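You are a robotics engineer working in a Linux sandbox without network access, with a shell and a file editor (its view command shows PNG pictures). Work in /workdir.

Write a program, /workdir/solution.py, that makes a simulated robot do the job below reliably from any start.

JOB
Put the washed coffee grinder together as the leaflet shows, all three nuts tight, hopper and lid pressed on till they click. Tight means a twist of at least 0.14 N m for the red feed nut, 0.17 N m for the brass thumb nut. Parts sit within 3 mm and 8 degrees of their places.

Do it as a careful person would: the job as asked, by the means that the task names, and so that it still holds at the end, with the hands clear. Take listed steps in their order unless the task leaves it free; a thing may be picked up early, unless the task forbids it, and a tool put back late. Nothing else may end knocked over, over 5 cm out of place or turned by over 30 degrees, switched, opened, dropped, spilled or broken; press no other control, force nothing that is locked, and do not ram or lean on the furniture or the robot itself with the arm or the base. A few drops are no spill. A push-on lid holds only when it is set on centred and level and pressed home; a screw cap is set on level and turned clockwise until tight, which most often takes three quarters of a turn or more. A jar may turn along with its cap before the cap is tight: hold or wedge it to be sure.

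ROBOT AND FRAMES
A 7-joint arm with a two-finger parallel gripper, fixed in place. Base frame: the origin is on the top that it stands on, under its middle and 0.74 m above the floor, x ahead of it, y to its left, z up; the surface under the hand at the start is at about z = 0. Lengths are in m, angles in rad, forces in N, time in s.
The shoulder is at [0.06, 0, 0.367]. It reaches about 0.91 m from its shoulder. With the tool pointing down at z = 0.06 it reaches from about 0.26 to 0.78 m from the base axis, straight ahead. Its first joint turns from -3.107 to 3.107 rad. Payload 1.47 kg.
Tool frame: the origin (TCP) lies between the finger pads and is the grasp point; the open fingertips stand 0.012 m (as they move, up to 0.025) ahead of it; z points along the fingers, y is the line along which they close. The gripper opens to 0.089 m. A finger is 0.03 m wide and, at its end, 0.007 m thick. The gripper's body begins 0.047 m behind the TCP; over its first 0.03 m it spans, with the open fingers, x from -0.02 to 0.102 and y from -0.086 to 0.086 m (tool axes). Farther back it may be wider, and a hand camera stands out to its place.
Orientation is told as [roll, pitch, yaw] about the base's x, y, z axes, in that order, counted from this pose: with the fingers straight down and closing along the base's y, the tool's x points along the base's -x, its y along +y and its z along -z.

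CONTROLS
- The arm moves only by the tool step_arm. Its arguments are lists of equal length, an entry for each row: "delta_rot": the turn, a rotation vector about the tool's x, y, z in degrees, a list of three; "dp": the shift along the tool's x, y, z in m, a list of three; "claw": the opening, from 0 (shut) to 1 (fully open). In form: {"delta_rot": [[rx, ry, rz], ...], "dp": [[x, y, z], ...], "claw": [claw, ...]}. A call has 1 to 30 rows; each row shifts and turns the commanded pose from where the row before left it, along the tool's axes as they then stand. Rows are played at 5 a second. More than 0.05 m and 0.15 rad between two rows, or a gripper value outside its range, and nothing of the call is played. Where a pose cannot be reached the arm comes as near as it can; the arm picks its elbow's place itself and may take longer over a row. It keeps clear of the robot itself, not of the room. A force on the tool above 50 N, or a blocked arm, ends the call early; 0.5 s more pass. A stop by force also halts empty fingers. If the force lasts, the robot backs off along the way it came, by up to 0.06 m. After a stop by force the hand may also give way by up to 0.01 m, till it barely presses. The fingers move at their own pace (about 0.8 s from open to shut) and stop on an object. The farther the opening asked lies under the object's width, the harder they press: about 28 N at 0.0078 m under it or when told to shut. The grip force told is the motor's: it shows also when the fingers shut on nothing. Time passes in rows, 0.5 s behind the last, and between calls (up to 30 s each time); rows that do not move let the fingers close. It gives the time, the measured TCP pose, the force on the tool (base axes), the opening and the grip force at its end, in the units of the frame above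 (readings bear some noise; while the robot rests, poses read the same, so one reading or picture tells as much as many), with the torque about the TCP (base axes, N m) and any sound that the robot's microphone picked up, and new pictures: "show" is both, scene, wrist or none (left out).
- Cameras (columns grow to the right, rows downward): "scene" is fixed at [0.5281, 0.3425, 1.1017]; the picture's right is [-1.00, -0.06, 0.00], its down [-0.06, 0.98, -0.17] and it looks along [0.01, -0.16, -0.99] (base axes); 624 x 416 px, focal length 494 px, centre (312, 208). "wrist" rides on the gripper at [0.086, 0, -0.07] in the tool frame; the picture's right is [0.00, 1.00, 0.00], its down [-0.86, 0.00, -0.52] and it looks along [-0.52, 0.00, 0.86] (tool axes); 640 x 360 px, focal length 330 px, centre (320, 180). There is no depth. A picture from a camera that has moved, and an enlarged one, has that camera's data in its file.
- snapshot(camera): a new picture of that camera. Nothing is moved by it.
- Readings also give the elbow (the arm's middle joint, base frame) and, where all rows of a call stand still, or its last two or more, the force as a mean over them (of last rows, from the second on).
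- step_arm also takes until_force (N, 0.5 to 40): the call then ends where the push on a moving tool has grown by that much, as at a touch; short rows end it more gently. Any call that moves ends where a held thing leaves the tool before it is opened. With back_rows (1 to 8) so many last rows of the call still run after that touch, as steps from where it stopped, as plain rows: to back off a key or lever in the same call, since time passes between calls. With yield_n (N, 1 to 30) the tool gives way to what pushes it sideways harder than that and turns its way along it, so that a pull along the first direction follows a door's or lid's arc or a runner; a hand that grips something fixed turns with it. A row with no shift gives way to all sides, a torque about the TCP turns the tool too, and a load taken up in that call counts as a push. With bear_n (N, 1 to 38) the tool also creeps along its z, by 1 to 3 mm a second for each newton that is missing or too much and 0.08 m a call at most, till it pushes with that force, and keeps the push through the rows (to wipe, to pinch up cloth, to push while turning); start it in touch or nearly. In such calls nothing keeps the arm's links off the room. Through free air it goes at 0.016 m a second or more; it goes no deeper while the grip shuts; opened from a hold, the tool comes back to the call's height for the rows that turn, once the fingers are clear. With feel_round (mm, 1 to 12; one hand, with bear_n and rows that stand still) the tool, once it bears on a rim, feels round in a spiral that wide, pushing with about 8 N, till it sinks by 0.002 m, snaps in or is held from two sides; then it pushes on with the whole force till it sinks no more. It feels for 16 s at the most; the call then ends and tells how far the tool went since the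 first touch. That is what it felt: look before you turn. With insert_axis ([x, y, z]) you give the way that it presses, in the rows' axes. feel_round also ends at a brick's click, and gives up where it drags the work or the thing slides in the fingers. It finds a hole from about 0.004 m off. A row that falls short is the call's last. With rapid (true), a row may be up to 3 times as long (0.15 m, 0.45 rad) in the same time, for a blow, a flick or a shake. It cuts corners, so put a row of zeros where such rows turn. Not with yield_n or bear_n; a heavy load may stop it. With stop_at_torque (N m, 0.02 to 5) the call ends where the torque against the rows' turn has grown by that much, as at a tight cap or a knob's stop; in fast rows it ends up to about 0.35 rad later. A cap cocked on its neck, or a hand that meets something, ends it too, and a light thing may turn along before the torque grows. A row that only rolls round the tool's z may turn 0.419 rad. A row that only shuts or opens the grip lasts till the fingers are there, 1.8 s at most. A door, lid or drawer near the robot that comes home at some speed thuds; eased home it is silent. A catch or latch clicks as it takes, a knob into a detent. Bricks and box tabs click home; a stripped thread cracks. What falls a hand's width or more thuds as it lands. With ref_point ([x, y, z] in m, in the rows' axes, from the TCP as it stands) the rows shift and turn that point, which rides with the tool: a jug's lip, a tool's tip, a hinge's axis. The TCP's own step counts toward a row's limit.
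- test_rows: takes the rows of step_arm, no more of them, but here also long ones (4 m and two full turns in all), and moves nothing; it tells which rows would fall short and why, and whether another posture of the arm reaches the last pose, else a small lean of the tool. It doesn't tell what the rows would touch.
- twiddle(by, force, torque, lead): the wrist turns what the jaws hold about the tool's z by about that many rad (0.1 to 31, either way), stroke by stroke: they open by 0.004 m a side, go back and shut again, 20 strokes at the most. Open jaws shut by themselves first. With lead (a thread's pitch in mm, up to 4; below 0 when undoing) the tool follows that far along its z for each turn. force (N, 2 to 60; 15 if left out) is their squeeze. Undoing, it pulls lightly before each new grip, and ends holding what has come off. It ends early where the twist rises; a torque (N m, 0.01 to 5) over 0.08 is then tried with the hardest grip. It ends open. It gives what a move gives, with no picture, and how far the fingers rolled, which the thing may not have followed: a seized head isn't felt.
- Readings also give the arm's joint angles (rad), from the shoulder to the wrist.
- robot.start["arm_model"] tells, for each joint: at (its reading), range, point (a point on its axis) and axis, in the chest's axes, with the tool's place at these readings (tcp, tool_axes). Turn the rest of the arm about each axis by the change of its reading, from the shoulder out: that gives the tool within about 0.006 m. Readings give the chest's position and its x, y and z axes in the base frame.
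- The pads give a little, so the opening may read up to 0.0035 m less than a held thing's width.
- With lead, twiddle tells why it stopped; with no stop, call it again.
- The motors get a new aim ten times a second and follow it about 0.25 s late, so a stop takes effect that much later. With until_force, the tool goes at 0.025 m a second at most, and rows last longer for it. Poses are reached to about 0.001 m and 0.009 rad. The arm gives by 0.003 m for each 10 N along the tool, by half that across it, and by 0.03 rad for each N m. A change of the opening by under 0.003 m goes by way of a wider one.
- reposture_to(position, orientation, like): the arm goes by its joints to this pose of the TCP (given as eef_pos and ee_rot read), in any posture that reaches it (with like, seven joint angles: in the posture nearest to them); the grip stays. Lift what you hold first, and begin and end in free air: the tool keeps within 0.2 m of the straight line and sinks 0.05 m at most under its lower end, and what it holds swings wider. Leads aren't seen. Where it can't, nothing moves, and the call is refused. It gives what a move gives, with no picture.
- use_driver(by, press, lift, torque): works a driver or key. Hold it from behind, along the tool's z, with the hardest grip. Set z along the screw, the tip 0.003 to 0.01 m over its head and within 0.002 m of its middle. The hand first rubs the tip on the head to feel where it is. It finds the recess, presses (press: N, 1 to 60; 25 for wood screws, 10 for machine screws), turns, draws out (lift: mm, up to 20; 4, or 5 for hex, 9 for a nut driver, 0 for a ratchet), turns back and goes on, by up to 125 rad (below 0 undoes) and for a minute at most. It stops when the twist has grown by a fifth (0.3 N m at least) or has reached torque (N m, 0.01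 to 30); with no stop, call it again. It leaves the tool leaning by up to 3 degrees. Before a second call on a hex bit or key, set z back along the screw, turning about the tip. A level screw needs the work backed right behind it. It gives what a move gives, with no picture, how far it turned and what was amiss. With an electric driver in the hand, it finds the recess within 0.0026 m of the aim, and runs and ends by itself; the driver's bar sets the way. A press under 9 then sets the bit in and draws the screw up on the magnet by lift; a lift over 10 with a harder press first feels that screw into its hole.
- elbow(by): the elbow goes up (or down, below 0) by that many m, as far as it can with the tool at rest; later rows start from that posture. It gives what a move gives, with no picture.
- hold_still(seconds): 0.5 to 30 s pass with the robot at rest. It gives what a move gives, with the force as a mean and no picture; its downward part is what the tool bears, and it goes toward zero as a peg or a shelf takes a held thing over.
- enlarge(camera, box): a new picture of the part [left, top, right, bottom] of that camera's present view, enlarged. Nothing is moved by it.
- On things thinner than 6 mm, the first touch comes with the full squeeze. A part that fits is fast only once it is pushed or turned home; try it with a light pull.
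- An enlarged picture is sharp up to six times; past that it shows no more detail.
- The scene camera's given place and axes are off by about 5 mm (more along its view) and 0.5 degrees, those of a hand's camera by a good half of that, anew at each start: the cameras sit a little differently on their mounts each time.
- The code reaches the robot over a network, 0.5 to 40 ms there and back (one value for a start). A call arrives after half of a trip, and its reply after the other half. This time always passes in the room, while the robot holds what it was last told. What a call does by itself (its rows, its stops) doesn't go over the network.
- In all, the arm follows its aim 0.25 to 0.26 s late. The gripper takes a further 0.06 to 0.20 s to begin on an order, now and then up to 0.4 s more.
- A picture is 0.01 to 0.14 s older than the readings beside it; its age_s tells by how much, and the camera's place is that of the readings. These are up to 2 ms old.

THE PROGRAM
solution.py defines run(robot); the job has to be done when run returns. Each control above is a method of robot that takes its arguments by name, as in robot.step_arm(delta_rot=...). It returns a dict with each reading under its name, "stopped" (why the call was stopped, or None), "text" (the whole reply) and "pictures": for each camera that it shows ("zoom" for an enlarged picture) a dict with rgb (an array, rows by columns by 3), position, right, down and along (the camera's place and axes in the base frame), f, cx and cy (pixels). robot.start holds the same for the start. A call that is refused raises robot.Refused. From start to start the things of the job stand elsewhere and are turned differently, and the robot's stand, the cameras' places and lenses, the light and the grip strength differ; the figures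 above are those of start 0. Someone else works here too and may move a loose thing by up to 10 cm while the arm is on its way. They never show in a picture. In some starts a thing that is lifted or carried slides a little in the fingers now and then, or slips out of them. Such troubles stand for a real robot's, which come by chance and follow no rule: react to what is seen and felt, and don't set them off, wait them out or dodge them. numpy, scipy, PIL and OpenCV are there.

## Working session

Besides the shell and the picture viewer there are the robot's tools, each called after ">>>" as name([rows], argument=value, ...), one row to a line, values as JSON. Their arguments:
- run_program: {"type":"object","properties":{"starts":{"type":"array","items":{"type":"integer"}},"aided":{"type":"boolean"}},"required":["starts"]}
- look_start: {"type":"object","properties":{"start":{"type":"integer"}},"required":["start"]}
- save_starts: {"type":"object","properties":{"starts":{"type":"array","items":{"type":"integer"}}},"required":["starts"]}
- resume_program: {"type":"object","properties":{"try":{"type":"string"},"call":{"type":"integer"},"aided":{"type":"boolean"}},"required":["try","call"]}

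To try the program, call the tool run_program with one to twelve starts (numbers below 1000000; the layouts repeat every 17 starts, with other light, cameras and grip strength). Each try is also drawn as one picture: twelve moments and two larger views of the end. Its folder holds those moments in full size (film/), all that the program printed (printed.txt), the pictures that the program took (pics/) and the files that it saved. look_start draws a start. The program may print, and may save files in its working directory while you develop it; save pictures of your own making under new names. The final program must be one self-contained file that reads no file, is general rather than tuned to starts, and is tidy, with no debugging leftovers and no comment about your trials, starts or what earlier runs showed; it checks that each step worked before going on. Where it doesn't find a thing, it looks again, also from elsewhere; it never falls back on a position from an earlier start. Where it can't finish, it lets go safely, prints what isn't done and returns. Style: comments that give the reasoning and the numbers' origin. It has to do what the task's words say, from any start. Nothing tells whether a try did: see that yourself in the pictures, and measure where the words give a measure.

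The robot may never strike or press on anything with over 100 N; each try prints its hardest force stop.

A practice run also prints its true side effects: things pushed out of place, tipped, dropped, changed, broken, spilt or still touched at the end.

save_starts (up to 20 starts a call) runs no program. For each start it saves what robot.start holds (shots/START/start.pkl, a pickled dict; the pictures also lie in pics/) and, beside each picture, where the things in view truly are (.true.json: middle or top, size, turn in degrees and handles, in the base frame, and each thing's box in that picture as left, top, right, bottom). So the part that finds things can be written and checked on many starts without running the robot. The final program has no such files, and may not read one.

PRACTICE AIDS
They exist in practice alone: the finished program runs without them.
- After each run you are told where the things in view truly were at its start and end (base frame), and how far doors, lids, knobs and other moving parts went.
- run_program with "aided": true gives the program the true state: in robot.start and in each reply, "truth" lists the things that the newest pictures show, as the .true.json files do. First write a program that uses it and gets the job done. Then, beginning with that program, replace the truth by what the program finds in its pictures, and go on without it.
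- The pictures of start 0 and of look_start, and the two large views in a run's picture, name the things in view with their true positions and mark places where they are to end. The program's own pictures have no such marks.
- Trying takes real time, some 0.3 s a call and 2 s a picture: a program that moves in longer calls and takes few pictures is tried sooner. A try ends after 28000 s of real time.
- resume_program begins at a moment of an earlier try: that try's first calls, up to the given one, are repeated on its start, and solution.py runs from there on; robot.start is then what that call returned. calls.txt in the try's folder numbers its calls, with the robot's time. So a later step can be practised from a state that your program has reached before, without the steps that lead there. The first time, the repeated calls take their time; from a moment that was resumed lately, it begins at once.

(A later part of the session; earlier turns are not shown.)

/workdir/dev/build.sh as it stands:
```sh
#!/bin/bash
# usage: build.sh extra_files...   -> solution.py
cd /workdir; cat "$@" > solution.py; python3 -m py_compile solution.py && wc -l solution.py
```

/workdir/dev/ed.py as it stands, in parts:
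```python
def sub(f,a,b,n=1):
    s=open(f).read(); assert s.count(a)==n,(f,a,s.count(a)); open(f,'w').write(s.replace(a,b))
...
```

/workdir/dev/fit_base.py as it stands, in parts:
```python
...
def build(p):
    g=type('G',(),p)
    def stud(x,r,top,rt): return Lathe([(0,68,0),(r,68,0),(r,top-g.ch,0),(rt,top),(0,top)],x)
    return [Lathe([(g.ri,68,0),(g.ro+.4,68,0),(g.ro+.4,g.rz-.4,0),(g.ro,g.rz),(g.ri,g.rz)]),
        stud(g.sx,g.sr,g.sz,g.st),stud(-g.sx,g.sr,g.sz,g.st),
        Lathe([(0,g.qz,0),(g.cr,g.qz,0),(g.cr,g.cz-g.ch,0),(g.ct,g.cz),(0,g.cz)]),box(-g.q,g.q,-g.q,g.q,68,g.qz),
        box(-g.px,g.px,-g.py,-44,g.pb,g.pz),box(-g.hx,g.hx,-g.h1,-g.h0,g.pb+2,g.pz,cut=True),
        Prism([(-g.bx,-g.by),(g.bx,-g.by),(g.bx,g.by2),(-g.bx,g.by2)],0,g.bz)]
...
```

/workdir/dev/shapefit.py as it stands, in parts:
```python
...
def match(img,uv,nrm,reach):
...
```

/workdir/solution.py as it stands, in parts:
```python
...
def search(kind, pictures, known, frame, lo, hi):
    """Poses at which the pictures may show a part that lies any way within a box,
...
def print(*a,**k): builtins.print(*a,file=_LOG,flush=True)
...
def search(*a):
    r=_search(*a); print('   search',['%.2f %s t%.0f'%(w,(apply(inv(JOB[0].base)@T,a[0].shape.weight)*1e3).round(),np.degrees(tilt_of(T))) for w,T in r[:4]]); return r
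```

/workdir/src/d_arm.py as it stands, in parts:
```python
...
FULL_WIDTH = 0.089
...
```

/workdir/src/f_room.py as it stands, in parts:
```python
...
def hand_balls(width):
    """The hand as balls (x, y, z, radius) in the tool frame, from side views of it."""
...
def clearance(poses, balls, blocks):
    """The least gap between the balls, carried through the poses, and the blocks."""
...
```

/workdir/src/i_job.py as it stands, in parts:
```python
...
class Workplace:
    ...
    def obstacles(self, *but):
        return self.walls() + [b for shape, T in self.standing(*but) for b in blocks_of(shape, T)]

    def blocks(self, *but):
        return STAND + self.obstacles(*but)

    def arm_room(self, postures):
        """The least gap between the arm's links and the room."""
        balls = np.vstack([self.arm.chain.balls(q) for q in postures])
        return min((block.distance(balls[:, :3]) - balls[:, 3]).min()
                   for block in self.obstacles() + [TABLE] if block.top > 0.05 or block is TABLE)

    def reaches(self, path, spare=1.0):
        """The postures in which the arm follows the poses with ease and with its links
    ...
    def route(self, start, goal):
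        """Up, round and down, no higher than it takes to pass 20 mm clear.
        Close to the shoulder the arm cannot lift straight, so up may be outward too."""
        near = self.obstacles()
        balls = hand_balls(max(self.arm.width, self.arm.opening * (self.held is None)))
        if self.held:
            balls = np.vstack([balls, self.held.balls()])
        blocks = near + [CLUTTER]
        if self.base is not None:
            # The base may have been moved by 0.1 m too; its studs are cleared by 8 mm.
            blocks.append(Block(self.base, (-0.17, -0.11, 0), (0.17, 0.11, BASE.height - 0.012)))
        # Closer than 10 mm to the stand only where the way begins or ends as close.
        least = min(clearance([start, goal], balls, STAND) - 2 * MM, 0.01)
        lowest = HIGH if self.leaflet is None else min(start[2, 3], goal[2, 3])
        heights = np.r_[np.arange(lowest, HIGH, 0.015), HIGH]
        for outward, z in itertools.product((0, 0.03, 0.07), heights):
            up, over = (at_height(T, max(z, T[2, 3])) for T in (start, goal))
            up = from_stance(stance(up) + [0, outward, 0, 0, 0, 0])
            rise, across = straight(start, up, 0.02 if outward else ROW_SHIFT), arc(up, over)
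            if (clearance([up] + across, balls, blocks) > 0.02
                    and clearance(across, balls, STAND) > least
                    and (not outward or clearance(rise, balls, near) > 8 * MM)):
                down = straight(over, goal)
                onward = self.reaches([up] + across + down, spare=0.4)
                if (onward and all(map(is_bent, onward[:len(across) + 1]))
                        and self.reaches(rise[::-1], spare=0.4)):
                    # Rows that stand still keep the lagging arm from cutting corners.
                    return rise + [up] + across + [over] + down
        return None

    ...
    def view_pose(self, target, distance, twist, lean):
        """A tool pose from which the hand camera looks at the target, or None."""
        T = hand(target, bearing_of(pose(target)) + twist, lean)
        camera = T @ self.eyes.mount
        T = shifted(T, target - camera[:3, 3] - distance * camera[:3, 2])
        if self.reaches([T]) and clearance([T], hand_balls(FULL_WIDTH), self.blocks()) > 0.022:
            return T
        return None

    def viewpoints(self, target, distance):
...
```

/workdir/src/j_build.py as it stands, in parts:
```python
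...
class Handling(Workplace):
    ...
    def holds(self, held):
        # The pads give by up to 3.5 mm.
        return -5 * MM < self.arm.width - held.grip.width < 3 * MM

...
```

```bash
cd /workdir; sed -n 190,222p runs/041_start3/log.txt | cut -c1-260; grep -n "base " runs/041_start3/log.txt | head -4 | cut -c1-200; awk -F' ' '{print}' runs/041_start3/calls.txt | grep -n "12[12][0-9]\.[0-9] " | cut -c1-260 | head -30
```

```text
   swung to -0.50: -0.39 room 70 err [ 0.    0.36 -0.02]
   search ['0.38 [-60.  35.  75.] t2', '0.38 [-60.  35.  75.] t2', '0.38 [-60.  35.  75.] t3', '0.38 [-60.  34.  75.] t3']
   examined fit93 brass thumb nut  2 pics [359.89 278.09  75.29] on base [-60.  34.] tilt 1 foot 65.9 t1056
   picked brass thumb nut t1073 wall 898 #752 p [359.  277.3 190.3] err [-0.92 -0.78  3.35] w 25.0 F [ 0.6  0.3 -0.7] tw -0.9 lean 0.0 q7 0.9
DROP 3 brass thumb nut [-3.15 -7.05] {'[-108.   29.    8.] tilt 0', '[-276.  -10.    8.] tilt 0'}
   fit94 see_on_seat share 0.11 delta [-0.09  0.05  0.08] r[-0.01 -0.03  0.  ] 
   fit95 see_on_seat share 0.17 delta [ 0.06 -0.81 -0.78] r[ 0.37  0.16 -0.  ] 
   fit96 fit_base share 0.66 delta [-0.02  0.09 -0.  ] r[ 0.    0.   -0.03] 
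   fit97 fit_base share 0.56 delta [-0.04 -0.03 -0.  ] r[0.   0.   0.01] 
   base now [419.8  312.54  -0.  ] r[ 0.   -0.   59.26]
   fit98 see_on_seat share 0.10 delta [-0.2  -0.04  8.95] r[0.03 0.03 0.  ] 
   swung to 0.25: 0.23 room 168 err [0.5 0.3 1. ]
   fit99 see_on_seat share 0.17 delta [ 0.77 -0.23  2.68] r[-0.01  0.11  0.  ] 
brass thumb nut: it is not to be seen on its seat
   recover t1144 wall 944 #806 p [374.4 277.2 247.2] err [-0.2  -0.06 -0.81] w 88.7 F [ 0.9 -0.7  0. ] tw 1.4 lean 0.0 q7 -1.5
   swung to -0.25: -0.21 room 108 err [0.17 0.75 0.5 ]
   swung to 0.75: 0.04 room 170 err [-0.08  0.67 -0.27]
   examined fit100 brass thumb nut  2 pics [340.2  233.94   9.24] on base [-108.   28.] tilt 0 foot 0.0 t1173
   PUSHED brass thumb nut by [ 12.25 -12.13] t1222 wall 1040 #837 p [323.3 230.1 123.4] err [-1.27 -0.21 -0.09] w 0.0 F [ 0.1  0.3 -0.6] tw 0.1 lean 0.6 q7 0.1
     > t1226.8 z 146.4 w 0.0 stopped in row 16: the force on the tool passed its limit at 50 N (the readings are from after the stop); the commanded pose is now the measured one {'stops so far': '1, the hardest at 50 N'}
brass thumb nut: the hand did not get there: stopped in row 16: the force on the tool passed its limit at 50 N (the readings are from after the stop); the commanded pose is now the measured one
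   recover t1227 wall 1045 #839 p [375.1 242.3 146.4] err [0. 0. 0.] w 0.0 F [-1.6 -0.4  3.4] tw -0.0 lean -0.0 q7 0.0
     > t1228.9 z 220.1 w 0.0  {'stops so far': '1, the hardest at 50 N'}
     > t1231.4 z 219.9 w 88.6  {'stops so far': '1, the hardest at 50 N'}
     > t1232.4 z 219.9 w 88.6  {'stops so far': '1, the hardest at 50 N'}
     > t1235.0 z 132.4 w 88.6  {'stops so far': '1, the hardest at 50 N'}
     > t1236.0 z 132.4 w 88.6  {'stops so far': '1, the hardest at 50 N'}
     > t1241.4 z 132.0 w 88.6  {'stops so far': '1, the hardest at 50 N'}
     > t1242.4 z 132.0 w 88.6  {'stops so far': '1, the hardest at 50 N'}
   examined fit101 brass thumb nut  2 pics [350.3  222.42   9.24] on base [-113.   14.] tilt 0 foot 0.0 t1242
     > t1250.0 z 183.9 w 36.8  {'stops so far': '1, the hardest at 50 N'}
     > t1251.5 z 123.9 w 36.8  {'stops so far': '1, the hardest at 50 N'}
     > t1252.5 z 124.1 w 36.8  {'stops so far': '1, the hardest at 50 N'}
2:   base [422.74 314.99  -0.  ] r[ 0.    0.   59.85] parts 14
3:   fit1 fit_base share 0.52 delta [ 0. -0. -0.] r[0.   0.   0.02] 
4:   fit2 fit_base share 0.59 delta [-0.89  1.11  0.  ] r[-0.   -0.    0.09] 
10:   base [420.07 312.12   0.  ] r[ 0.   -0.   59.24] mount [ 3.29 -1.5  12.7 ] r[-0.2  -0.35  0.62] [ 2.67  2.87 -0.  ]
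833:833 1212.8 s step_arm
834:834 1218.2 s step_arm
835:835 1219.7 s step_arm
836:836 1220.4 s step_arm
837:837 1222.1 s step_arm
838:838 1222.5 s test_rows
839:839 1226.8 s step_arm
840:840 1226.9 s test_rows
841:841 1228.9 s step_arm
```

```bash
cd /workdir; cp -r src old/src_041; cat > /tmp/e.py <<'EOF'
exec(open('/workdir/dev/ed.py').read())
f='/workdir/src/i_job.py'
sub(f,'''    def arm_room(self, postures):''','''    def hand_and_load(self):
        """The hand as balls in the tool frame, with what it holds."""
        if self.held:
            return np.vstack([hand_balls(self.arm.width), self.held.balls()])
        return hand_balls(max(self.arm.width, self.arm.opening))

    def arm_room(self, postures):''')
sub(f,'''        near = self.obstacles()
        balls = hand_balls(max(self.arm.width, self.arm.opening * (self.held is None)))
        if self.held:
            balls = np.vstack([balls, self.held.balls()])
''','''        near, balls = self.obstacles(), self.hand_and_load()
''')
sub(f,'''        if self.reaches([T]) and clearance([T], hand_balls(FULL_WIDTH), self.blocks()) > 0.022:
            return T
        return None
''','''        # The fingers open once they are there; 22 mm round both ends cover all their way.
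        balls = np.vstack([self.hand_and_load(), hand_balls(FULL_WIDTH)])
        return T if self.reaches([T]) and clearance([T], balls, self.blocks()) > 0.022 else None
''')
EOF
cat dev/ed.py; python3 /tmp/e.py; cat src/b_shapes.py src/e_sight.py src/h_eyes.py
```

```text
def sub(f,a,b,n=1):
    s=open(f).read(); assert s.count(a)==n,(f,a,s.count(a)); open(f,'w').write(s.replace(a,b))
def between(f,a,b,new):
    s=open(f).read(); i=s.index(a); j=s.index(b,i) if b else len(s); open(f,'w').write(s[:i]+new+s[j:])

# ----------------------------------------------------------------- shapes

class Outline:
    """A polygon (mm) with a fast test for points well inside it."""
    CELL = 0.1

    def __init__(self, corners):
        self.corners = np.array(corners, float)
        self.mask = None

    def contains(self, u, v, grow):
        if self.mask is None:
            self.origin = self.corners.min(0) - 1
            cells = (self.corners - self.origin) / self.CELL
            mask = np.zeros(cells.max(0).astype(int)[::-1] + 11, np.uint8)
            cv2.fillPoly(mask, [np.round(cells).astype(np.int32)], 1)
            change = cv2.dilate if grow else cv2.erode
            self.mask = change(mask, np.ones((5, 5), np.uint8)).astype(bool)
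        h, w = self.mask.shape
        col = np.clip((u - self.origin[0]) / self.CELL + 0.5, 0, w - 1).astype(int)
        row = np.clip((v - self.origin[1]) / self.CELL + 0.5, 0, h - 1).astype(int)
        return self.mask[row, col]


def line(a, b, step):
    """Points along a straight edge, each with the edge's direction."""
    a, b = np.asarray(a, float), np.asarray(b, float)
    length = norm(b - a)
    n = int(length / step + 0.37)
    along = (np.arange(n) + 0.5) / max(n, 1)
    return np.hstack([a + np.outer(along, b - a),
                      np.tile((b - a) / max(length, 1e-9), (n, 1))])


class Lathe:
    """A profile of (radius, height) points, turned about an upright axis.
    A point with a third entry is a corner too soft to show as an edge."""

    def __init__(self, profile, x=0.0, cut=False):
        self.sharp = [p for p in profile if len(p) == 2 and p[0] > 0]
        self.profile = np.array([p[:2] for p in profile], float)
        self.outline = Outline([(r if r > 0 else -1, z) for r, z in self.profile])
        self.x, self.cut = x, cut

    def contains(self, p):
        return self.outline.contains(np.hypot(p[..., 0] - self.x, p[..., 1]),
                                     p[..., 2], self.cut)

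    def creases(self, step):
        found = []
        for r, z in self.sharp:
            n = max(20, int(2 * np.pi * r / step + 0.37))
            a = np.arange(n) * 2 * np.pi / n
            c, s = np.cos(a), np.sin(a)
            found.append(np.c_[r * c + self.x, r * s, np.full(n, z), -s, c, np.zeros(n)])
        return found

    def contours(self, eye, step):
        """Where the line of sight grazes a wall, the wall shows an edge too."""
        found = []
        away = np.hypot(eye[0] - self.x, eye[1]) + 1e-9
        bearing = np.arctan2(eye[1], eye[0] - self.x)
        for (r0, z0), (r1, z1) in zip(self.profile, self.profile[1:]):
            if z1 - z0 > 1.5 and r0 > 0 and not self.cut:
                cosine = (r0 + (r1 - r0) / (z1 - z0) * (eye[2] - z0)) / away
                if abs(cosine) < 0.98:
                    for a in bearing + np.array([1, -1]) * np.arccos(cosine):
                        c, s = np.cos(a), np.sin(a)
                        found.append(line((r0 * c + self.x, r0 * s, z0),
                                          (r1 * c + self.x, r1 * s, z1), step))
        return found


class Prism:
    """An outline drawn out from lo to hi: upward, or along x for a (y, z) one."""

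    def __init__(self, corners, lo, hi, along_x=False, cut=False):
        self.outline, self.lo, self.hi, self.cut = Outline(corners), lo, hi, cut
        self.order = [1, 2, 0] if along_x else [0, 1, 2]

    def contains(self, p):
        u, v, w = (p[..., i] for i in self.order)
        slack = 0.2 if self.cut else -0.2
        return ((w > self.lo - slack) & (w < self.hi + slack)
                & self.outline.contains(u, v, self.cut))

    def contours(self, eye, step):
        return []

    def creases(self, step):
        back, found = np.argsort(self.order), []
        corners = self.outline.corners
        for a, b in zip(corners, np.roll(corners, 1, 0)):
            for p, q in ((np.r_[a, self.lo], np.r_[b, self.lo]),
                         (np.r_[a, self.hi], np.r_[b, self.hi]),
                         (np.r_[a, self.lo], np.r_[a, self.hi])):
                found.append(line(p[back], q[back], step))
        return found


def box(x0, x1, y0, y1, z0, z1, cut=False):
    return Prism([(x0, y0), (x1, y0), (x1, y1), (x0, y1)], z0, z1, cut=cut)


class Shape:
    """Solids and cuts, given in mm; the methods speak metres."""

    def __init__(self, *solids):
        self.solids = solids
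        self.lumps = [np.vstack(s.creases(4.0) + s.contours(np.array([1e3, 0, 0]), 4.0))[:, :3] * MM
                      for s in solids if not s.cut]
        self.points = np.vstack(self.lumps)
        self.lo, self.hi = self.points.min(0), self.points.max(0)
        self.height = self.hi[2]
        self.radius = np.hypot(*self.points[:, :2].T).max()
        self.step = max(0.8, self.radius / MM / 50)
        edges = np.vstack([e for s in solids for e in s.creases(self.step)])
        # A true edge has the solid right beside it, which a cut's need not.
        around = 0.7 * np.array(list(itertools.product((-1, 1), repeat=3)))
        self.creases = edges[self.contains(edges[:, None, :3] + around).any(1)]
        self.sketches = {}
        grid = np.stack(np.meshgrid(*np.linspace(self.lo, self.hi, 30).T), -1).reshape(-1, 3)
        self.weight = grid[self.contains(grid / MM)].mean(0)  # its centre of gravity

    def contains(self, p):
        inside = np.zeros(p.shape[:-1], bool)
        for s in self.solids:
            inside = inside & ~s.contains(p) if s.cut else inside | s.contains(p)
        return inside

    def hides(self, points, eye):
        """Which of the points have the shape between them and the eye."""
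        p, ray = points / MM, eye / MM - points / MM
        ray /= np.linalg.norm(ray, axis=1, keepdims=True)
        safe = np.where(np.abs(ray) < 1e-9, 1e-9, ray)
        t0, t1 = (self.lo / MM - 1 - p) / safe, (self.hi / MM + 1 - p) / safe
        near = np.maximum(np.minimum(t0, t1).max(1), 0.4)
        far = np.maximum(t0, t1).min(1)
        hidden, meets = np.zeros(len(p), bool), far > near
        if meets.any():
            t = near[meets, None] + (far - near)[meets, None] * np.linspace(0, 1, 36) ** 1.5
            hidden[meets] = self.contains(p[meets, None] + t[..., None] * ray[meets, None]).any(1)
        return hidden

    def edges(self, eye, most=2000):
        """Points and directions of the edges that show from the eye."""
        e = np.vstack([self.creases]
                      + [e for s in self.solids for e in s.contours(eye / MM, self.step)])
        e = e[::1 + len(e) // most]
        e = e[~self.hides(e[:, :3] * MM, eye)]
        return e[:, :3] * MM, e[:, 3:]

    def sketch(self, eye):
        """Fewer edges, as seen from about that way, kept for the next search."""
        way = tuple(np.round(5 * eye / norm(eye)))
        if way not in self.sketches:
            self.sketches[way] = self.edges(np.array(way) / 8, most=280)
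        return self.sketches[way]


# --------------------------------------------------------------- pictures

class Picture:
    """Pixels, and the pose of the camera (x right, y down, z along) that took them."""

    def __init__(self, rgb, camera, f, centre):
        self.rgb, self.camera, self.f, self.centre = rgb, camera, f, np.array(centre)
        self.size = np.array(rgb.shape[1::-1])
        self.in_front = []  # (shape, pose) of the fingers, where they are in view
        self.hidden = np.zeros(rgb.shape[:2], np.uint8)  # where the robot itself shows
        # The root evens out the grain between dark and bright parts.
        self.smooth = cv2.GaussianBlur(16 * np.sqrt(rgb.astype(np.float32) + 4), (0, 0), 0.7)

    @classmethod
    def of(cls, shot):
        u, _, vt = np.linalg.svd(np.array([shot["right"], shot["down"], shot["along"]]).T)
        return cls(shot["rgb"], pose(shot["position"], u @ vt), shot["f"],
                   (shot["cx"] - 0.5, shot["cy"] - 0.5))

    @property
    def eye(self):
        return self.camera[:3, 3]

    def pixels(self, points):
        p = apply(inv(self.camera), points)
        return self.centre + self.f * p[..., :2] / np.maximum(p[..., 2:], 1e-3)

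    def rays(self, uv):
        """Lines of sight, in the camera's axes."""
        uv = (np.asarray(uv) - self.centre) / self.f
        return np.concatenate([uv, np.ones_like(uv[..., :1])], -1)

    def on_level(self, uv, z=0.0):
        rays = self.rays(uv) @ self.camera[:3, :3].T
        return self.eye + rays * (z - self.eye[2]) / np.minimum(rays[..., 2:], -1e-3)

    def shows(self, uv, border=3):
        return ((uv > border) & (uv < self.size - 1 - border)).all(-1)

    def silhouette(self, shape, T, corner=(0, 0), size=None):
        """A mask of the shape, for the whole picture or a window of it."""
        mask = np.zeros((self.size if size is None else size)[::-1], np.uint8)
        for lump in shape.lumps:
            corners = np.round(self.pixels(apply(T, lump)) - corner).astype(np.int32)
            cv2.fillConvexPoly(mask, cv2.convexHull(corners), 1)
        return mask

    def nearest_edges(self, uv, across, reach):
        """For each pixel, how far across the best colour step lies, and its strength."""
        t = np.arange(-reach - 1, reach + 1.01, 0.5)
        profile = 0
        for aside in (-1.5, 0, 1.5):
            xy = (uv + aside * across[:, ::-1] * [1, -1])[:, None] + t[:, None] * across[:, None]
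            profile += cv2.remap(self.smooth, xy.astype(np.float32), None, cv2.INTER_LINEAR,
                                 borderMode=cv2.BORDER_REPLICATE) / 3
        step, t = np.linalg.norm(profile[:, 2:] - profile[:, :-2], axis=2), t[2:-2]
        before, here, after = step[:, :-2], step[:, 1:-1], step[:, 2:]
        # Among clear steps the nearer one wins.
        worth = np.minimum(here, 30) * np.exp(-(t / reach) ** 2) * (here >= before) * (here > after)
        pick = np.arange(len(uv)), worth.argmax(1)
        a, b, c = before[pick], here[pick], after[pick]
        offset = t[pick[1]] + 0.25 * (a - c) / np.minimum(a - 2 * b + c, -1e-6)
        found = worth[pick] > 0
        return np.where(found, offset, 0), np.where(found, b, 0)

    def trace(self, T, edges):
        """For edges of a thing at T: the places, pixels and pixel directions
        of those in view."""
        points = apply(T, edges[0])
        uv = self.pixels(points)
        tangent = self.pixels(points + 0.1 * MM * edges[1] @ T[:3, :3].T) - uv
        length = np.linalg.norm(tangent, axis=1)
        keep = self.shows(uv)
        keep &= length > 0.1 * length[keep].max(initial=0)  # not those seen end on
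        return points[keep], uv[keep], tangent[keep] / length[keep, None]


def unblocked_edges(shape, T, eye, blockers):
    points, along = shape.edges(apply(inv(T), eye))
    keep = np.ones(len(points), bool)
    for other, place in blockers:
        keep &= ~other.hides(apply(inv(place) @ T, points), apply(inv(place), eye))
    return points[keep], along[keep]


def nudge(p):
    return pose(p[:3], rot(p[3:]))


def fit(shape, T, pictures, give, frame=None, blockers=(), reach=1.5 * MM, camera_give=None):
    """Moves the shape till its edges lie on those in the pictures.

    give is how far T may be off: three shifts and three turns, in the axes of
    frame. With camera_give the cameras are corrected too, all alike. Returns
    the pose, the share of its edges that were found, and the cameras' nudge."""
    frame = pose(T[:3, 3]) if frame is None else frame
    give = np.maximum(np.r_[give, np.zeros(6) if camera_give is None else camera_give], 1e-7)
    p, place = np.zeros(12), T
    models = [unblocked_edges(shape, T, picture.eye, [*blockers, *picture.in_front])
              for picture in pictures]
    for span in reach * np.array([1, 0.7, 0.5, 0.3, 0.3]):
        rows, seen = [], 0
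        for picture, edges in zip(pictures, models):
            # Nudging the camera is the same as nudging the scene the other way.
            camera = picture.camera
            back = camera @ inv(nudge(p[6:])) @ inv(camera)
            points, uv, tangent = picture.trace(back @ place, edges)
            if len(points) < 12:
                continue
            pixel = norm(points.mean(0) - picture.eye) / picture.f
            across = tangent[:, ::-1] * [1, -1]
            offset, strength = picture.nearest_edges(uv, across, max(span / pixel, 1.5))
            # Each edge found fixes a plane through the eye that the point must lie in.
            target = uv + offset[:, None] * across
            normal = np.cross(picture.rays(target), picture.rays(target + tangent))
            normal /= np.linalg.norm(normal, axis=1, keepdims=True)
            local = apply(inv(camera), points)
            in_frame = apply(inv(frame), points)
            normal_f = normal @ (inv(frame) @ camera)[:3, :3].T
            J = np.hstack([normal_f, np.cross(in_frame, normal_f),
                           -normal, -np.cross(local, normal)])
            # Neighbouring points err alike: a picture counts as some 30 points,
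            # each good to 0.08 mm or a quarter of a pixel.
            weight = np.clip(strength / 20, 0, 1) * (strength > 4) * 30 / len(points)
            rows.append(np.c_[J, (normal * local).sum(1), weight / max(0.08 * MM, pixel / 4) ** 2,
                              np.full(len(J), max(span / 3, 0.15 * MM, pixel / 2))])
            seen += len(points)
        if not rows:
            return T, 0.0, np.eye(4)
        rows = np.vstack(rows)
        J, (miss, weight, scale), step = rows[:, :12] * give, rows[:, 12:].T, np.zeros(12)
        for _ in range(6):
            w = weight / (1 + ((miss + J @ step) / scale) ** 2) ** 2
            step = -np.linalg.solve(J.T @ (J * w[:, None]) + np.eye(12),
                                    J.T @ (w * miss) + p / give)
        p += step * give
        place = frame @ nudge(p[:6]) @ inv(frame) @ T
    found = (weight > 0) & (np.abs(miss + J @ step) < 2 * scale)
    return place, found.sum() / seen, nudge(p[6:])


# ---------------------------------------------------------------- cameras

class Eyes:
    """Takes pictures. The hand camera's place is taken from the tool's pose and
    a mount that gets corrected, since the one told is some mm off."""

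    def __init__(self, robot, arm):
        self.robot, self.arm = robot, arm
        self.wide = Picture.of(robot.start["pictures"]["wrist"])
        self.told = self.mount = inv(arm.tool) @ self.wide.camera
        self.scene_error = np.zeros(3)

    def hand_view(self, points=None):
        """A picture from the hand, enlarged to the points if any are given."""
        self.arm.rest()
        if points is None:
            shot = self.robot.snapshot(camera="wrist")["pictures"]["wrist"]
        else:
            self.wide.camera, size = self.arm.tool @ self.mount, self.wide.size
            uv = self.wide.pixels(points)
            half = size * np.clip(((np.ptp(uv, axis=0) + 30) / size).max(), 0.2, 0.98) / 2
            middle = np.clip((uv.min(0) + uv.max(0)) / 2, half, size - half)
            frame = np.r_[middle - half, middle + half].tolist()
            shot = self.robot.enlarge(camera="wrist", box=frame)["pictures"]["zoom"]
        picture = Picture.of(shot)
        # The camera's axes are told more finely than the tool's angles.
        picture.tool = pose(self.arm.tool[:3, 3], (picture.camera @ inv(self.told))[:3, :3])
        picture.camera = picture.tool @ self.mount
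        picture.in_front = fingers(picture.tool, self.arm.width)
        for shape, T in picture.in_front:
            picture.hidden |= picture.silhouette(shape, T)
        return picture

    def scene_view(self):
        """The scene picture, pieced together from enlarged ninths of it."""
        whole = Picture.of(self.robot.snapshot(camera="scene")["pictures"]["scene"])
        width, height = whole.size
        rgb = cv2.resize(whole.rgb, (3 * width, 3 * height), interpolation=cv2.INTER_CUBIC)
        _, table = table_colour(np.log(blur(rgb, 2) + 10))
        for i, j in itertools.product(range(3), repeat=2):
            window = np.s_[j * height:(j + 1) * height, i * width:(i + 1) * width]
            if table[window].mean() > 0.04:
                frame = (np.array([i, j, i + 1, j + 1]) / 3 * [width, height, width, height])
                shot = self.robot.enlarge(camera="scene", box=frame.tolist())["pictures"]["zoom"]
                tile = cv2.resize(shot["rgb"], (width, height))
                # Each ninth has an exposure of its own.
                gain = np.median(((rgb[window] + 1.0) / (tile + 1.0))[table[window]], axis=0)
                rgb[window] = np.clip(tile * gain, 0, 255)
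        picture = Picture(rgb, shifted(whole.camera, -self.scene_error), 3 * whole.f,
                          3 * whole.centre + 1)
        self.mask_arm(picture)
        return picture

    def mask_arm(self, picture):
        """The white arm could pass for the leaflet, and the fingers for a part."""
        arm, own = self.arm, hand_balls(self.arm.width)
        links = arm.chain.balls(arm.joints)
        between = np.linspace(links[:-1], links[1:], 5).reshape(-1, 4)
        balls = np.vstack([between, np.c_[apply(arm.tool, own[:, :3]), own[:, 3]]])
        depths = apply(inv(picture.camera), balls[:, :3])[:, 2]
        for (u, v), radius, depth in zip(picture.pixels(balls[:, :3]), balls[:, 3], depths):
            if depth > 0.1:
                size = picture.f * (radius + 6 * MM) / depth
                cv2.circle(picture.hidden, (int(u), int(v)), int(size), 1, -1)
```

```bash
cd /workdir; cat src/g_scan.py; python3 -m pyflakes --version; python3 -m pycodestyle --version
```

```text
# ---------------------------------------------------------------- finding

def blur(image, sigma):
    return cv2.GaussianBlur(image.astype(np.float32), (0, 0), sigma)


def disc(radius):
    return cv2.getStructuringElement(cv2.MORPH_ELLIPSE, (2 * radius + 1,) * 2)


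def table_colour(tint):
    """The table is the big blue thing: its log colour, and the pixels like it."""
    blue, bright = tint[..., 2] - tint[..., 0], tint.mean(-1)
    bluish = (blue > 0.17) & (bright > np.log(55))
    if bluish.mean() < 0.02:
        raise Trouble("no table in the picture")
    colour = np.median(tint[bluish], axis=0)
    like = (np.abs(blue - colour[2] + colour[0]) < 0.22) & (np.abs(bright - colour.mean()) < 0.55)
    return colour, like & (blue > 0.1)


class TopView(Picture):
    """A picture redrawn as if its camera looked straight down, with a
    millimetre of the table to each pixel, and what is bare table in it."""
    WAYS = 8  # edge directions told apart
    MARGIN = 40  # the farthest that a search slides, in pixels

    def __init__(self, source):
        _, like = table_colour(np.log(blur(source.rgb, 1) + 10))
        like = cv2.morphologyEx(like.astype(np.uint8), cv2.MORPH_OPEN, disc(3))
        ground = source.on_level(np.argwhere(like)[::7, ::-1])[:, :2]
        lo = np.maximum(ground.min(0) - 0.04, [-0.4, -1.0])
        hi = np.minimum(ground.max(0) + 0.04, [1.05, 1.0])
        if (hi - lo).min() < 0.05:
            raise Trouble("no table in the picture")
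        x, y = np.meshgrid(np.arange(lo[0], hi[0], MM), np.arange(hi[1], lo[1], -MM))
        uv = source.pixels(np.dstack([x, y, 0 * x])).astype(np.float32)
        rgb = cv2.remap(source.rgb, uv, None, cv2.INTER_LINEAR, borderMode=cv2.BORDER_REPLICATE)
        eye = source.eye
        super().__init__(rgb, pose(eye, HAND_DOWN), eye[2] / MM,
                         ((eye[0] - lo[0]) / MM, (hi[1] - eye[1]) / MM))
        self.source = source
        self.valid = source.shows(uv, 1) & (cv2.remap(source.hidden, uv, None, 0) == 0)
        self.find_edges()
        self.find_table()

    def find_edges(self):
        dx, dy = (cv2.Sobel(self.smooth, cv2.CV_32F, *d) / 8 for d in ((1, 0), (0, 1)))
        xx, yy, xy = (dx * dx).sum(2), (dy * dy).sum(2), (dx * dy).sum(2)
        self.slope = np.sqrt(xx + yy)
        across = np.arctan2(2 * xy, xx - yy) / 2
        ridge = self.slope >= 0.97 * blur(self.slope, 1.2)
        strength = np.clip((self.slope - 1.5) / 4, 0, 1) * ridge * self.valid
        self.edge_maps = np.stack([
            (100 * blur(strength * (np.abs(wrap(across - k * np.pi / self.WAYS, np.pi)) < 0.4),
                        0.6)).astype(np.uint8) for k in range(self.WAYS)])
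        self.edge_maps = np.pad(self.edge_maps, [(0,), (self.MARGIN,), (self.MARGIN,)])

    def find_table(self):
        tint = np.log(blur(self.rgb, 0.8) + 10)
        _, like = table_colour(np.where(self.valid[..., None], tint, 0))
        like &= self.valid & (self.slope < 4)
        # The light varies over the table, so compare with the table close by.
        small = cv2.resize(np.dstack([tint * like[..., None], like]), None, fx=0.125, fy=0.125,
                           interpolation=cv2.INTER_AREA)
        small = blur(small, 3) + 0.01 * blur(small, 15) + 1e-6 * small.mean((0, 1))
        self.tint = tint - cv2.resize(small[..., :3] / small[..., 3:], tuple(self.size))
        bright = self.tint.mean(2)
        hue = np.linalg.norm(self.tint - bright[..., None], axis=2)
        bare = like & (hue < 0.1) & (bright > -0.35) & (bright < 0.25)
        self.bare = cv2.morphologyEx(bare.astype(np.uint8), cv2.MORPH_OPEN, disc(2)) > 0
        # The table is the hull of its large bare patches.
        _, label, stats, _ = cv2.connectedComponentsWithStats(self.bare.astype(np.uint8))
        area = np.r_[0, stats[1:, cv2.CC_STAT_AREA]]
        self.table = np.zeros(bare.shape, np.uint8)
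        if area.max() > 0:
            hull = cv2.convexHull(cv2.findNonZero((area > area.max() / 8)[label].astype(np.uint8)))
            cv2.fillConvexPoly(self.table, hull, 1)
        self.table = (self.table > 0) & self.valid
        # Rings show the table through their middle; 50 mm across at the most.
        self.covered = self.table & (area < 2200)[label]

    def spots(self):
        """Middles and radii of the round patches that cover the table and
        have some bare table round them, largest first."""
        depth = cv2.distanceTransform(self.covered.astype(np.uint8), cv2.DIST_L2, 5)
        peaks = np.argwhere((depth >= cv2.dilate(depth, disc(4))) & (depth > 5) & (depth < 95))
        circle = np.c_[np.cos(np.arange(0, WHOLE, 0.1)), np.sin(np.arange(0, WHOLE, 0.1))]
        found = []
        for v, u in sorted(peaks.tolist(), key=lambda p: -depth[p[0], p[1]]):
            ring = np.clip((u, v) + (1.3 * depth[v, u] + 10) * circle, 0, self.size - 1).astype(int)
            if (self.bare[ring[:, 1], ring[:, 0]].mean() > 0.15
                    and all(np.hypot(u - a, v - b) > 0.8 * r for a, b, r in found)):
                found.append((u, v, depth[v, u]))
        return found

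    def slide(self, shape, T, reach):
        """The best shift of up to reach pixels for the shape's edges, and its worth."""
        points, uv, tangent = self.trace(T, shape.sketch(apply(inv(T), self.eye)))
        if len(uv) < 12:
            return 0.0, T
        way = np.round(np.arctan2(tangent[:, 0], -tangent[:, 1]) * self.WAYS / np.pi).astype(int)
        windows = np.lib.stride_tricks.sliding_window_view(
            self.edge_maps, (2 * reach + 1,) * 2, axis=(1, 2))
        u, v = (np.round(uv).astype(int) + self.MARGIN - reach).T
        worth = windows[way % self.WAYS, v, u].sum(0, dtype=np.uint16) / len(uv)
        row, col = np.unravel_index(worth.argmax(), worth.shape)
        lifted = 1 - points[:, 2].mean() / self.eye[2]  # what is nearer the eye moves faster
        return worth.max() / 100, shifted(T, np.array([col - reach, reach - row, 0]) * MM * lifted)

    def wipe(self, known):
        """Takes out the edges that the known (shape, pose) pairs explain."""
        explained = np.zeros(self.edge_maps.shape[1:], np.uint8)
        for one in known:
            others = [other for other in known if other is not one]
            _, uv, _ = self.trace(one[1], unblocked_edges(*one, self.eye, others))
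            u, v = np.round(uv).astype(int).T + self.MARGIN
            explained[v, u] = 1
        self.edge_maps *= cv2.dilate(explained, disc(2)) == 0

    def outline(self, shape, T):
        """A window of the picture and the shape's silhouette in it."""
        uv = self.pixels(apply(T, shape.points))
        lo = np.clip(uv.min(0) - 11, 0, self.size - 1).astype(int)
        hi = np.clip(uv.max(0) + 11, lo + 1, self.size).astype(int)
        return np.s_[lo[1]:hi[1], lo[0]:hi[0]], self.silhouette(shape, T, lo, hi - lo)

    def judge(self, shape, T, hue):
        """From 0 to 1: how well the silhouette is covered, how bare a band
        round it is, and how near the hue inside is to the given one."""
        window, mask = self.outline(shape, T)
        band = cv2.dilate(mask, disc(9)) > cv2.dilate(mask, disc(4))
        inside = (mask > 0) & ~self.bare[window]
        if not inside.any() or not band.any():
            return 0.0
        table = self.table[window]
        covered = (self.covered[window] | ~table)[mask > 0].mean()
        bare = (self.bare[window] + 0.6 * ~table)[band].mean()
        red, green, blue = np.median(self.tint[window][inside], axis=0)
        off = np.abs(np.array([red - blue, red - green]) - hue) / (0.3 * hue + [0.15, 0.07])
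        # Glare bleaches metal, so a wrong hue counts for a third at the most.
        return covered ** 2 * min(bare / 0.7, 1) ** 0.5 * (1 - np.clip(off.max() - 1, 0, 1) / 3)

    def try_kind(self, kind, rest, u, v):
        """How well the kind, resting that way, explains the spot, and in which pose."""
        shape = kind.shape
        weight = apply(rest, shape.weight)
        middle = self.on_level((u, v), weight[2])
        period = kind.period if abs(rest[2, 2]) > 0.99 else WHOLE
        yaws = np.arange(0, period + 1e-6, np.clip(3 * MM / shape.radius, 0.05, 0.2))
        reach = int(4 + 0.55 * min(kind.core / MM, 45))
        rest = shifted(rest, -weight * [1, 1, 0])
        worth, T = max((self.slide(shape, flat(*middle[:2], yaw) @ rest, reach) for yaw in yaws),
                       key=lambda tried: tried[0])
        if worth < 0.25:
            return 0.0, T
        give = [3 * MM, 3 * MM, 0, 0, 0, 0.1 * (period > 0)]
        T, share, _ = fit(shape, T, [self.source], give, reach=2 * MM)
        # A thing cut off by the picture's border is no sure find.
        whole = self.source.shows(self.source.pixels(apply(T, shape.points))).mean()
        return share * min(worth / 0.45, 1) * whole * self.judge(shape, T, kind.hue), T

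    def claim(self, taken, shape, T):
        """Marks the silhouette as taken, unless it largely is already."""
        window, mask = self.outline(shape, T)
        if not mask.any() or taken[window][mask > 0].mean() > 0.35:
            return False
        taken[window] |= mask > 0
        return True

    def find(self, kinds, known=(), within=None, fallen=False):
        """The things of these kinds, as (score, kind, pose), best first. What
        the known (shape, pose) pairs explain is passed over, and with within =
        (pose, distance) so is all that lies farther from there. Unless they
        may have fallen, the things are taken to stand upright."""
        taken, found = np.zeros(self.bare.shape, bool), []
        for shape, T in known:
            window, mask = self.outline(shape, T)
            taken[window] |= mask > 0
        sure = taken.copy()
        for u, v, radius in self.spots():
            if sure[v, u] or within and apart(pose(self.on_level((u, v))), within[0]) > within[1]:
                continue
            for kind in kinds:
                least, most = (0.2 if fallen else 0.5) * kind.core, 1.4 * kind.core + 7 * MM
                if not least < radius * MM < most:
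                    continue
                for rest in kind.rests if fallen else kind.rests[:1]:
                    score, T = self.try_kind(kind, rest, u, v)
                    if score > 0.42:
                        found.append((score, kind, T))
                    if score > 0.72:
                        self.claim(sure, kind.shape, T)
        found.sort(key=lambda one: -one[0])
        return [one for one in found if self.claim(taken, one[1].shape, one[2])]

    def find_leaflet(self):
        """A score from 0 to 1 and the leaflet's pose. It is a large pale patch,
        and any long straight side of such a patch may be its lower edge."""
        red, _, blue = np.moveaxis(self.tint, 2, 0)
        pale = self.covered & (self.tint.mean(2) > -0.3) & (blue < red - 0.1)
        pale = cv2.morphologyEx(pale.astype(np.uint8), cv2.MORPH_CLOSE, disc(3))
        contours, _ = cv2.findContours(pale, cv2.RETR_EXTERNAL, cv2.CHAIN_APPROX_SIMPLE)
        best, give = (0.0, None), [0.01, 0.01, 0, 0, 0, 0.03]
        for hull in (cv2.convexHull(c) for c in contours if cv2.contourArea(c) > 15000):
            patch = (cv2.fillConvexPoly(np.zeros_like(pale), hull, 1) > 0) & self.table
            corners = self.on_level(cv2.approxPolyDP(hull, 4, True)[:, 0].astype(float))
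            for a, b in zip(corners, np.roll(corners, 1, 0)):
                heading = np.arctan2(*(b - a)[1::-1])
                for end, turn, side in [(a, 0, 1), (b, 0, -1), (a, HALF, -1), (b, HALF, 1)]:
                    T = flat(*end[:2], heading + turn) @ flat(side * 0.21, 0.0965)
                    if norm(b - a) > 0.08 and self.overlap(T, patch) > 0.6:
                        T, share, _ = fit(LEAFLET, T, [self], give, reach=6 * MM)
                        best = max(best, (share ** 0.5 * self.overlap(T, patch) ** 3, T),
                                   key=lambda one: one[0])
        return best

    def overlap(self, T, patch):
        """How nearly a leaflet at T makes that patch. Its lower edge must be well
        in view, with the table before it."""
        before = self.pixels(apply(T, np.linspace((-0.2, -0.115, 0), (0.2, -0.115, 0), 40)))
        u, v = before[self.shows(before)].astype(int).T
        face = (self.silhouette(LEAFLET, T) > 0) & self.table
        return (face & patch).sum() / (face | patch).sum() * (self.bare[v, u].sum() > 12)


def sunk(shape, T, known):
    """The share of the shape that would lie inside the known (shape, pose) pairs."""
    body = apply(T, shape.points[::1 + len(shape.points) // 100])
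    return sum(other.contains(apply(inv(place), body) / MM).mean() for other, place in known)


def search(kind, pictures, known, frame, lo, hi):
    """Poses at which the pictures may show a part that lies any way within a box,
    among the known (shape, pose) pairs, as (worth, pose), best first. The best of many
    chance poses are varied less and less, while the views have to agree more and more."""
    shape, views = kind.shape, [TopView(picture) for picture in pictures]
    middle = pose(shape.weight)
    for view in views:
        view.wipe(known)

    def tried(T, reach):
        worth, T = views[0].slide(shape, T, 2 * reach)
        worth = np.mean([worth] + [view.slide(shape, T, reach)[0] for view in views[1:]])
        return worth * max(1 - sunk(shape, T, known), 0) ** (12 / (reach + 2)), T

    def varied(T, shift, turn):
        return T @ middle @ nudge(CHANCE.normal(0, [shift] * 3 + [turn] * 3)) @ inv(middle)

    def anywhere():
        rest = kind.rests[CHANCE.integers(len(kind.rests)) * CHANCE.integers(2)]
        x, y, z = CHANCE.uniform(lo, hi)
        return varied(frame @ flat(x, y, CHANCE.uniform(0, WHOLE), z) @ rest, 0, 0.25)

    found = [tried(anywhere(), 10) for _ in range(3000)]
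    for count, reach in ((100, 6), (60, 4), (30, 2), (15, 1), (8, 0)):
        found = [tried(T, reach) for _, T in sorted(found, key=lambda one: -one[0])[:count]]
        spread = (reach + 1) * MM
        for _ in range(1200 // count):
            found = [max(one, tried(varied(one[1], spread, 0.7 * spread / shape.radius), reach),
                         key=lambda one: one[0]) for one in found]
    return sorted(found, key=lambda one: -one[0])
python3.13: No module named pyflakes
python3.13: No module named pycodestyle
```

```bash
cd /workdir; cat > dev/tidy.py <<'EOF'
import ast,re,collections
s=open('/workdir/solution.py').read(); t=ast.parse(s); L=s.split('\n')
for i,l in enumerate(L,1):
    if len(l)>100: print('long',i,len(l))
    if l!=l.rstrip(): print('trail',i)
    if re.search(r'(?i)\b(trial|tries|start \d|debug|earlier run|runs|practice|TODO|truth)\b',l): print('word',i,l.strip())
    if l.startswith('# ------') or re.match(r'(def|class) ',l):
        n=0
        while L[i-2-n]=='': n+=1
        if n!=2 and not L[i-2-n].startswith('#'): print('blank',i,n,l[:70])
words=collections.Counter(re.findall(r'[A-Za-z_]\w*',re.sub(r'#.*','',re.sub(r'(?s)""".*?"""','',s))))
for n in ast.walk(t):
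    if isinstance(n,(ast.FunctionDef,ast.ClassDef)) and words[n.name]<2: print('unused def',n.name)
    if isinstance(n,ast.FunctionDef):
        st={x.id for x in ast.walk(n) if isinstance(x,ast.Name) and isinstance(x.ctx,ast.Store)}|{a.arg for a in n.args.args}
        ld={x.id for x in ast.walk(n) if isinstance(x,ast.Name) and isinstance(x.ctx,ast.Load)}
        if st-ld-{'_','self','cls'}: print('unused local',n.name,st-ld-{'_','self'})
for n in t.body:
    if isinstance(n,ast.Assign):
        for x in ast.walk(n):
            if isinstance(x,ast.Name) and isinstance(x.ctx,ast.Store) and words[x.id]<2: print('unused const',x.id)
at=collections.Counter((x.attr,type(x.ctx).__name__) for x in ast.walk(t) if isinstance(x,ast.Attribute))
print('attrs never read',[a for a,c in at if c=='Store' and (a,'Load') not in at])
print([l.strip() for l in L if 'print(' in l or 'open(' in l])
EOF
dev/build.sh src/*.py; python3 dev/tidy.py
```

```text
2487 solution.py
blank 97 3 # ----------------------------------------------------------------- sh
word 259 # origin is under its axis, at its foot. The base's x runs through its studs,
blank 403 1 # --------------------------------------------------------------------
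blank 696 1 # --------------------------------------------------------------- pict
blank 929 1 # ---------------------------------------------------------------- fin
unused def run
unused local contours {'eye', 'step'}
attrs never read []
['print("%s: %s" % (kind.name, trouble))', 'print("fitted: %s" % steps.pop(0)[0].name)', 'print("stopped: %s" % trouble)', 'print("while leaving: %s" % trouble)', 'print("not done: %s" % ", ".join(kind.name for kind, _ in steps))', 'print("the grinder is assembled")']
```

```bash
cd /workdir; cat > dev/build.sh <<'EOF'
#!/bin/bash
# usage: build.sh files...   -> solution.py
cd /workdir; python3 - "$@" <<'PY'
import sys
open('solution.py','w').write('\n\n\n'.join(open(f).read().strip('\n') for f in sys.argv[1:])+'\n')
PY
python3 -m py_compile solution.py && wc -l solution.py
EOF
dev/build.sh src/*.py; python3 dev/tidy.py; export OMP_NUM_THREADS=1; (timeout 250 python3 dev/t_kin.py 5 1 3 9 > /tmp/k1.txt 2>&1 &  timeout 250 python3 dev/t_kin.py 6 4 11 14 > /tmp/k2.txt 2>&1; wait); tail -n 12 /tmp/k1.txt /tmp/k2.txt | cut -c1-220
```

```text
2489 solution.py
word 258 # origin is under its axis, at its foot. The base's x runs through its studs,
unused def run
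unused local contours {'eye', 'step'}
attrs never read []
['print("%s: %s" % (kind.name, trouble))', 'print("fitted: %s" % steps.pop(0)[0].name)', 'print("stopped: %s" % trouble)', 'print("while leaving: %s" % trouble)', 'print("not done: %s" % ", ".join(kind.name for kind, _ in steps))', 'print("the grinder is assembled")']
==> /tmp/k1.txt <==
1 5 q3max 0.53 psimax 0.32 q2min -0.62 room 59(spacer sleeve) rep 8 calls 200 12s q5 0.7 q6 -0.1
3 5 q3max 0.54 psimax 0.40 q2min -0.61 room 64(ring burr) rep 16 calls 201 14s q5 0.8 q6 -0.1
9 5 q3max 0.84 psimax 0.62 q2min -0.76 room 64(ring burr) rep 19 calls 201 12s q5 1.5 q6 0.0

==> /tmp/k2.txt <==
4 6 q3max 0.82 psimax 0.70 q2min -0.92 room 47(spacer sleeve) rep 30 calls 214 12s q5 0.7 q6 -0.1
11 6 q3max 0.61 psimax 0.42 q2min -0.58 room 59(grounds sweeper) rep 12 calls 209 17s q5 1.6 q6 -0.9
14 6 q3max 0.60 psimax 0.30 q2min -0.62 room 109(ring burr) rep 9 calls 203 13s q5 1.5 q6 -0.1
```

```bash
cd /workdir; cp solution.py old/final_042.py; md5sum solution.py; df -h /workdir | tail -1; free -g | head -2
```

```text
59d5cd7f540541f7d7673bd65c50672d  solution.py
/dev/vda        252G  2.9G   79G   4% /
               total        used        free      shared  buff/cache   available
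Mem:               3           0           3           0           0           3
```

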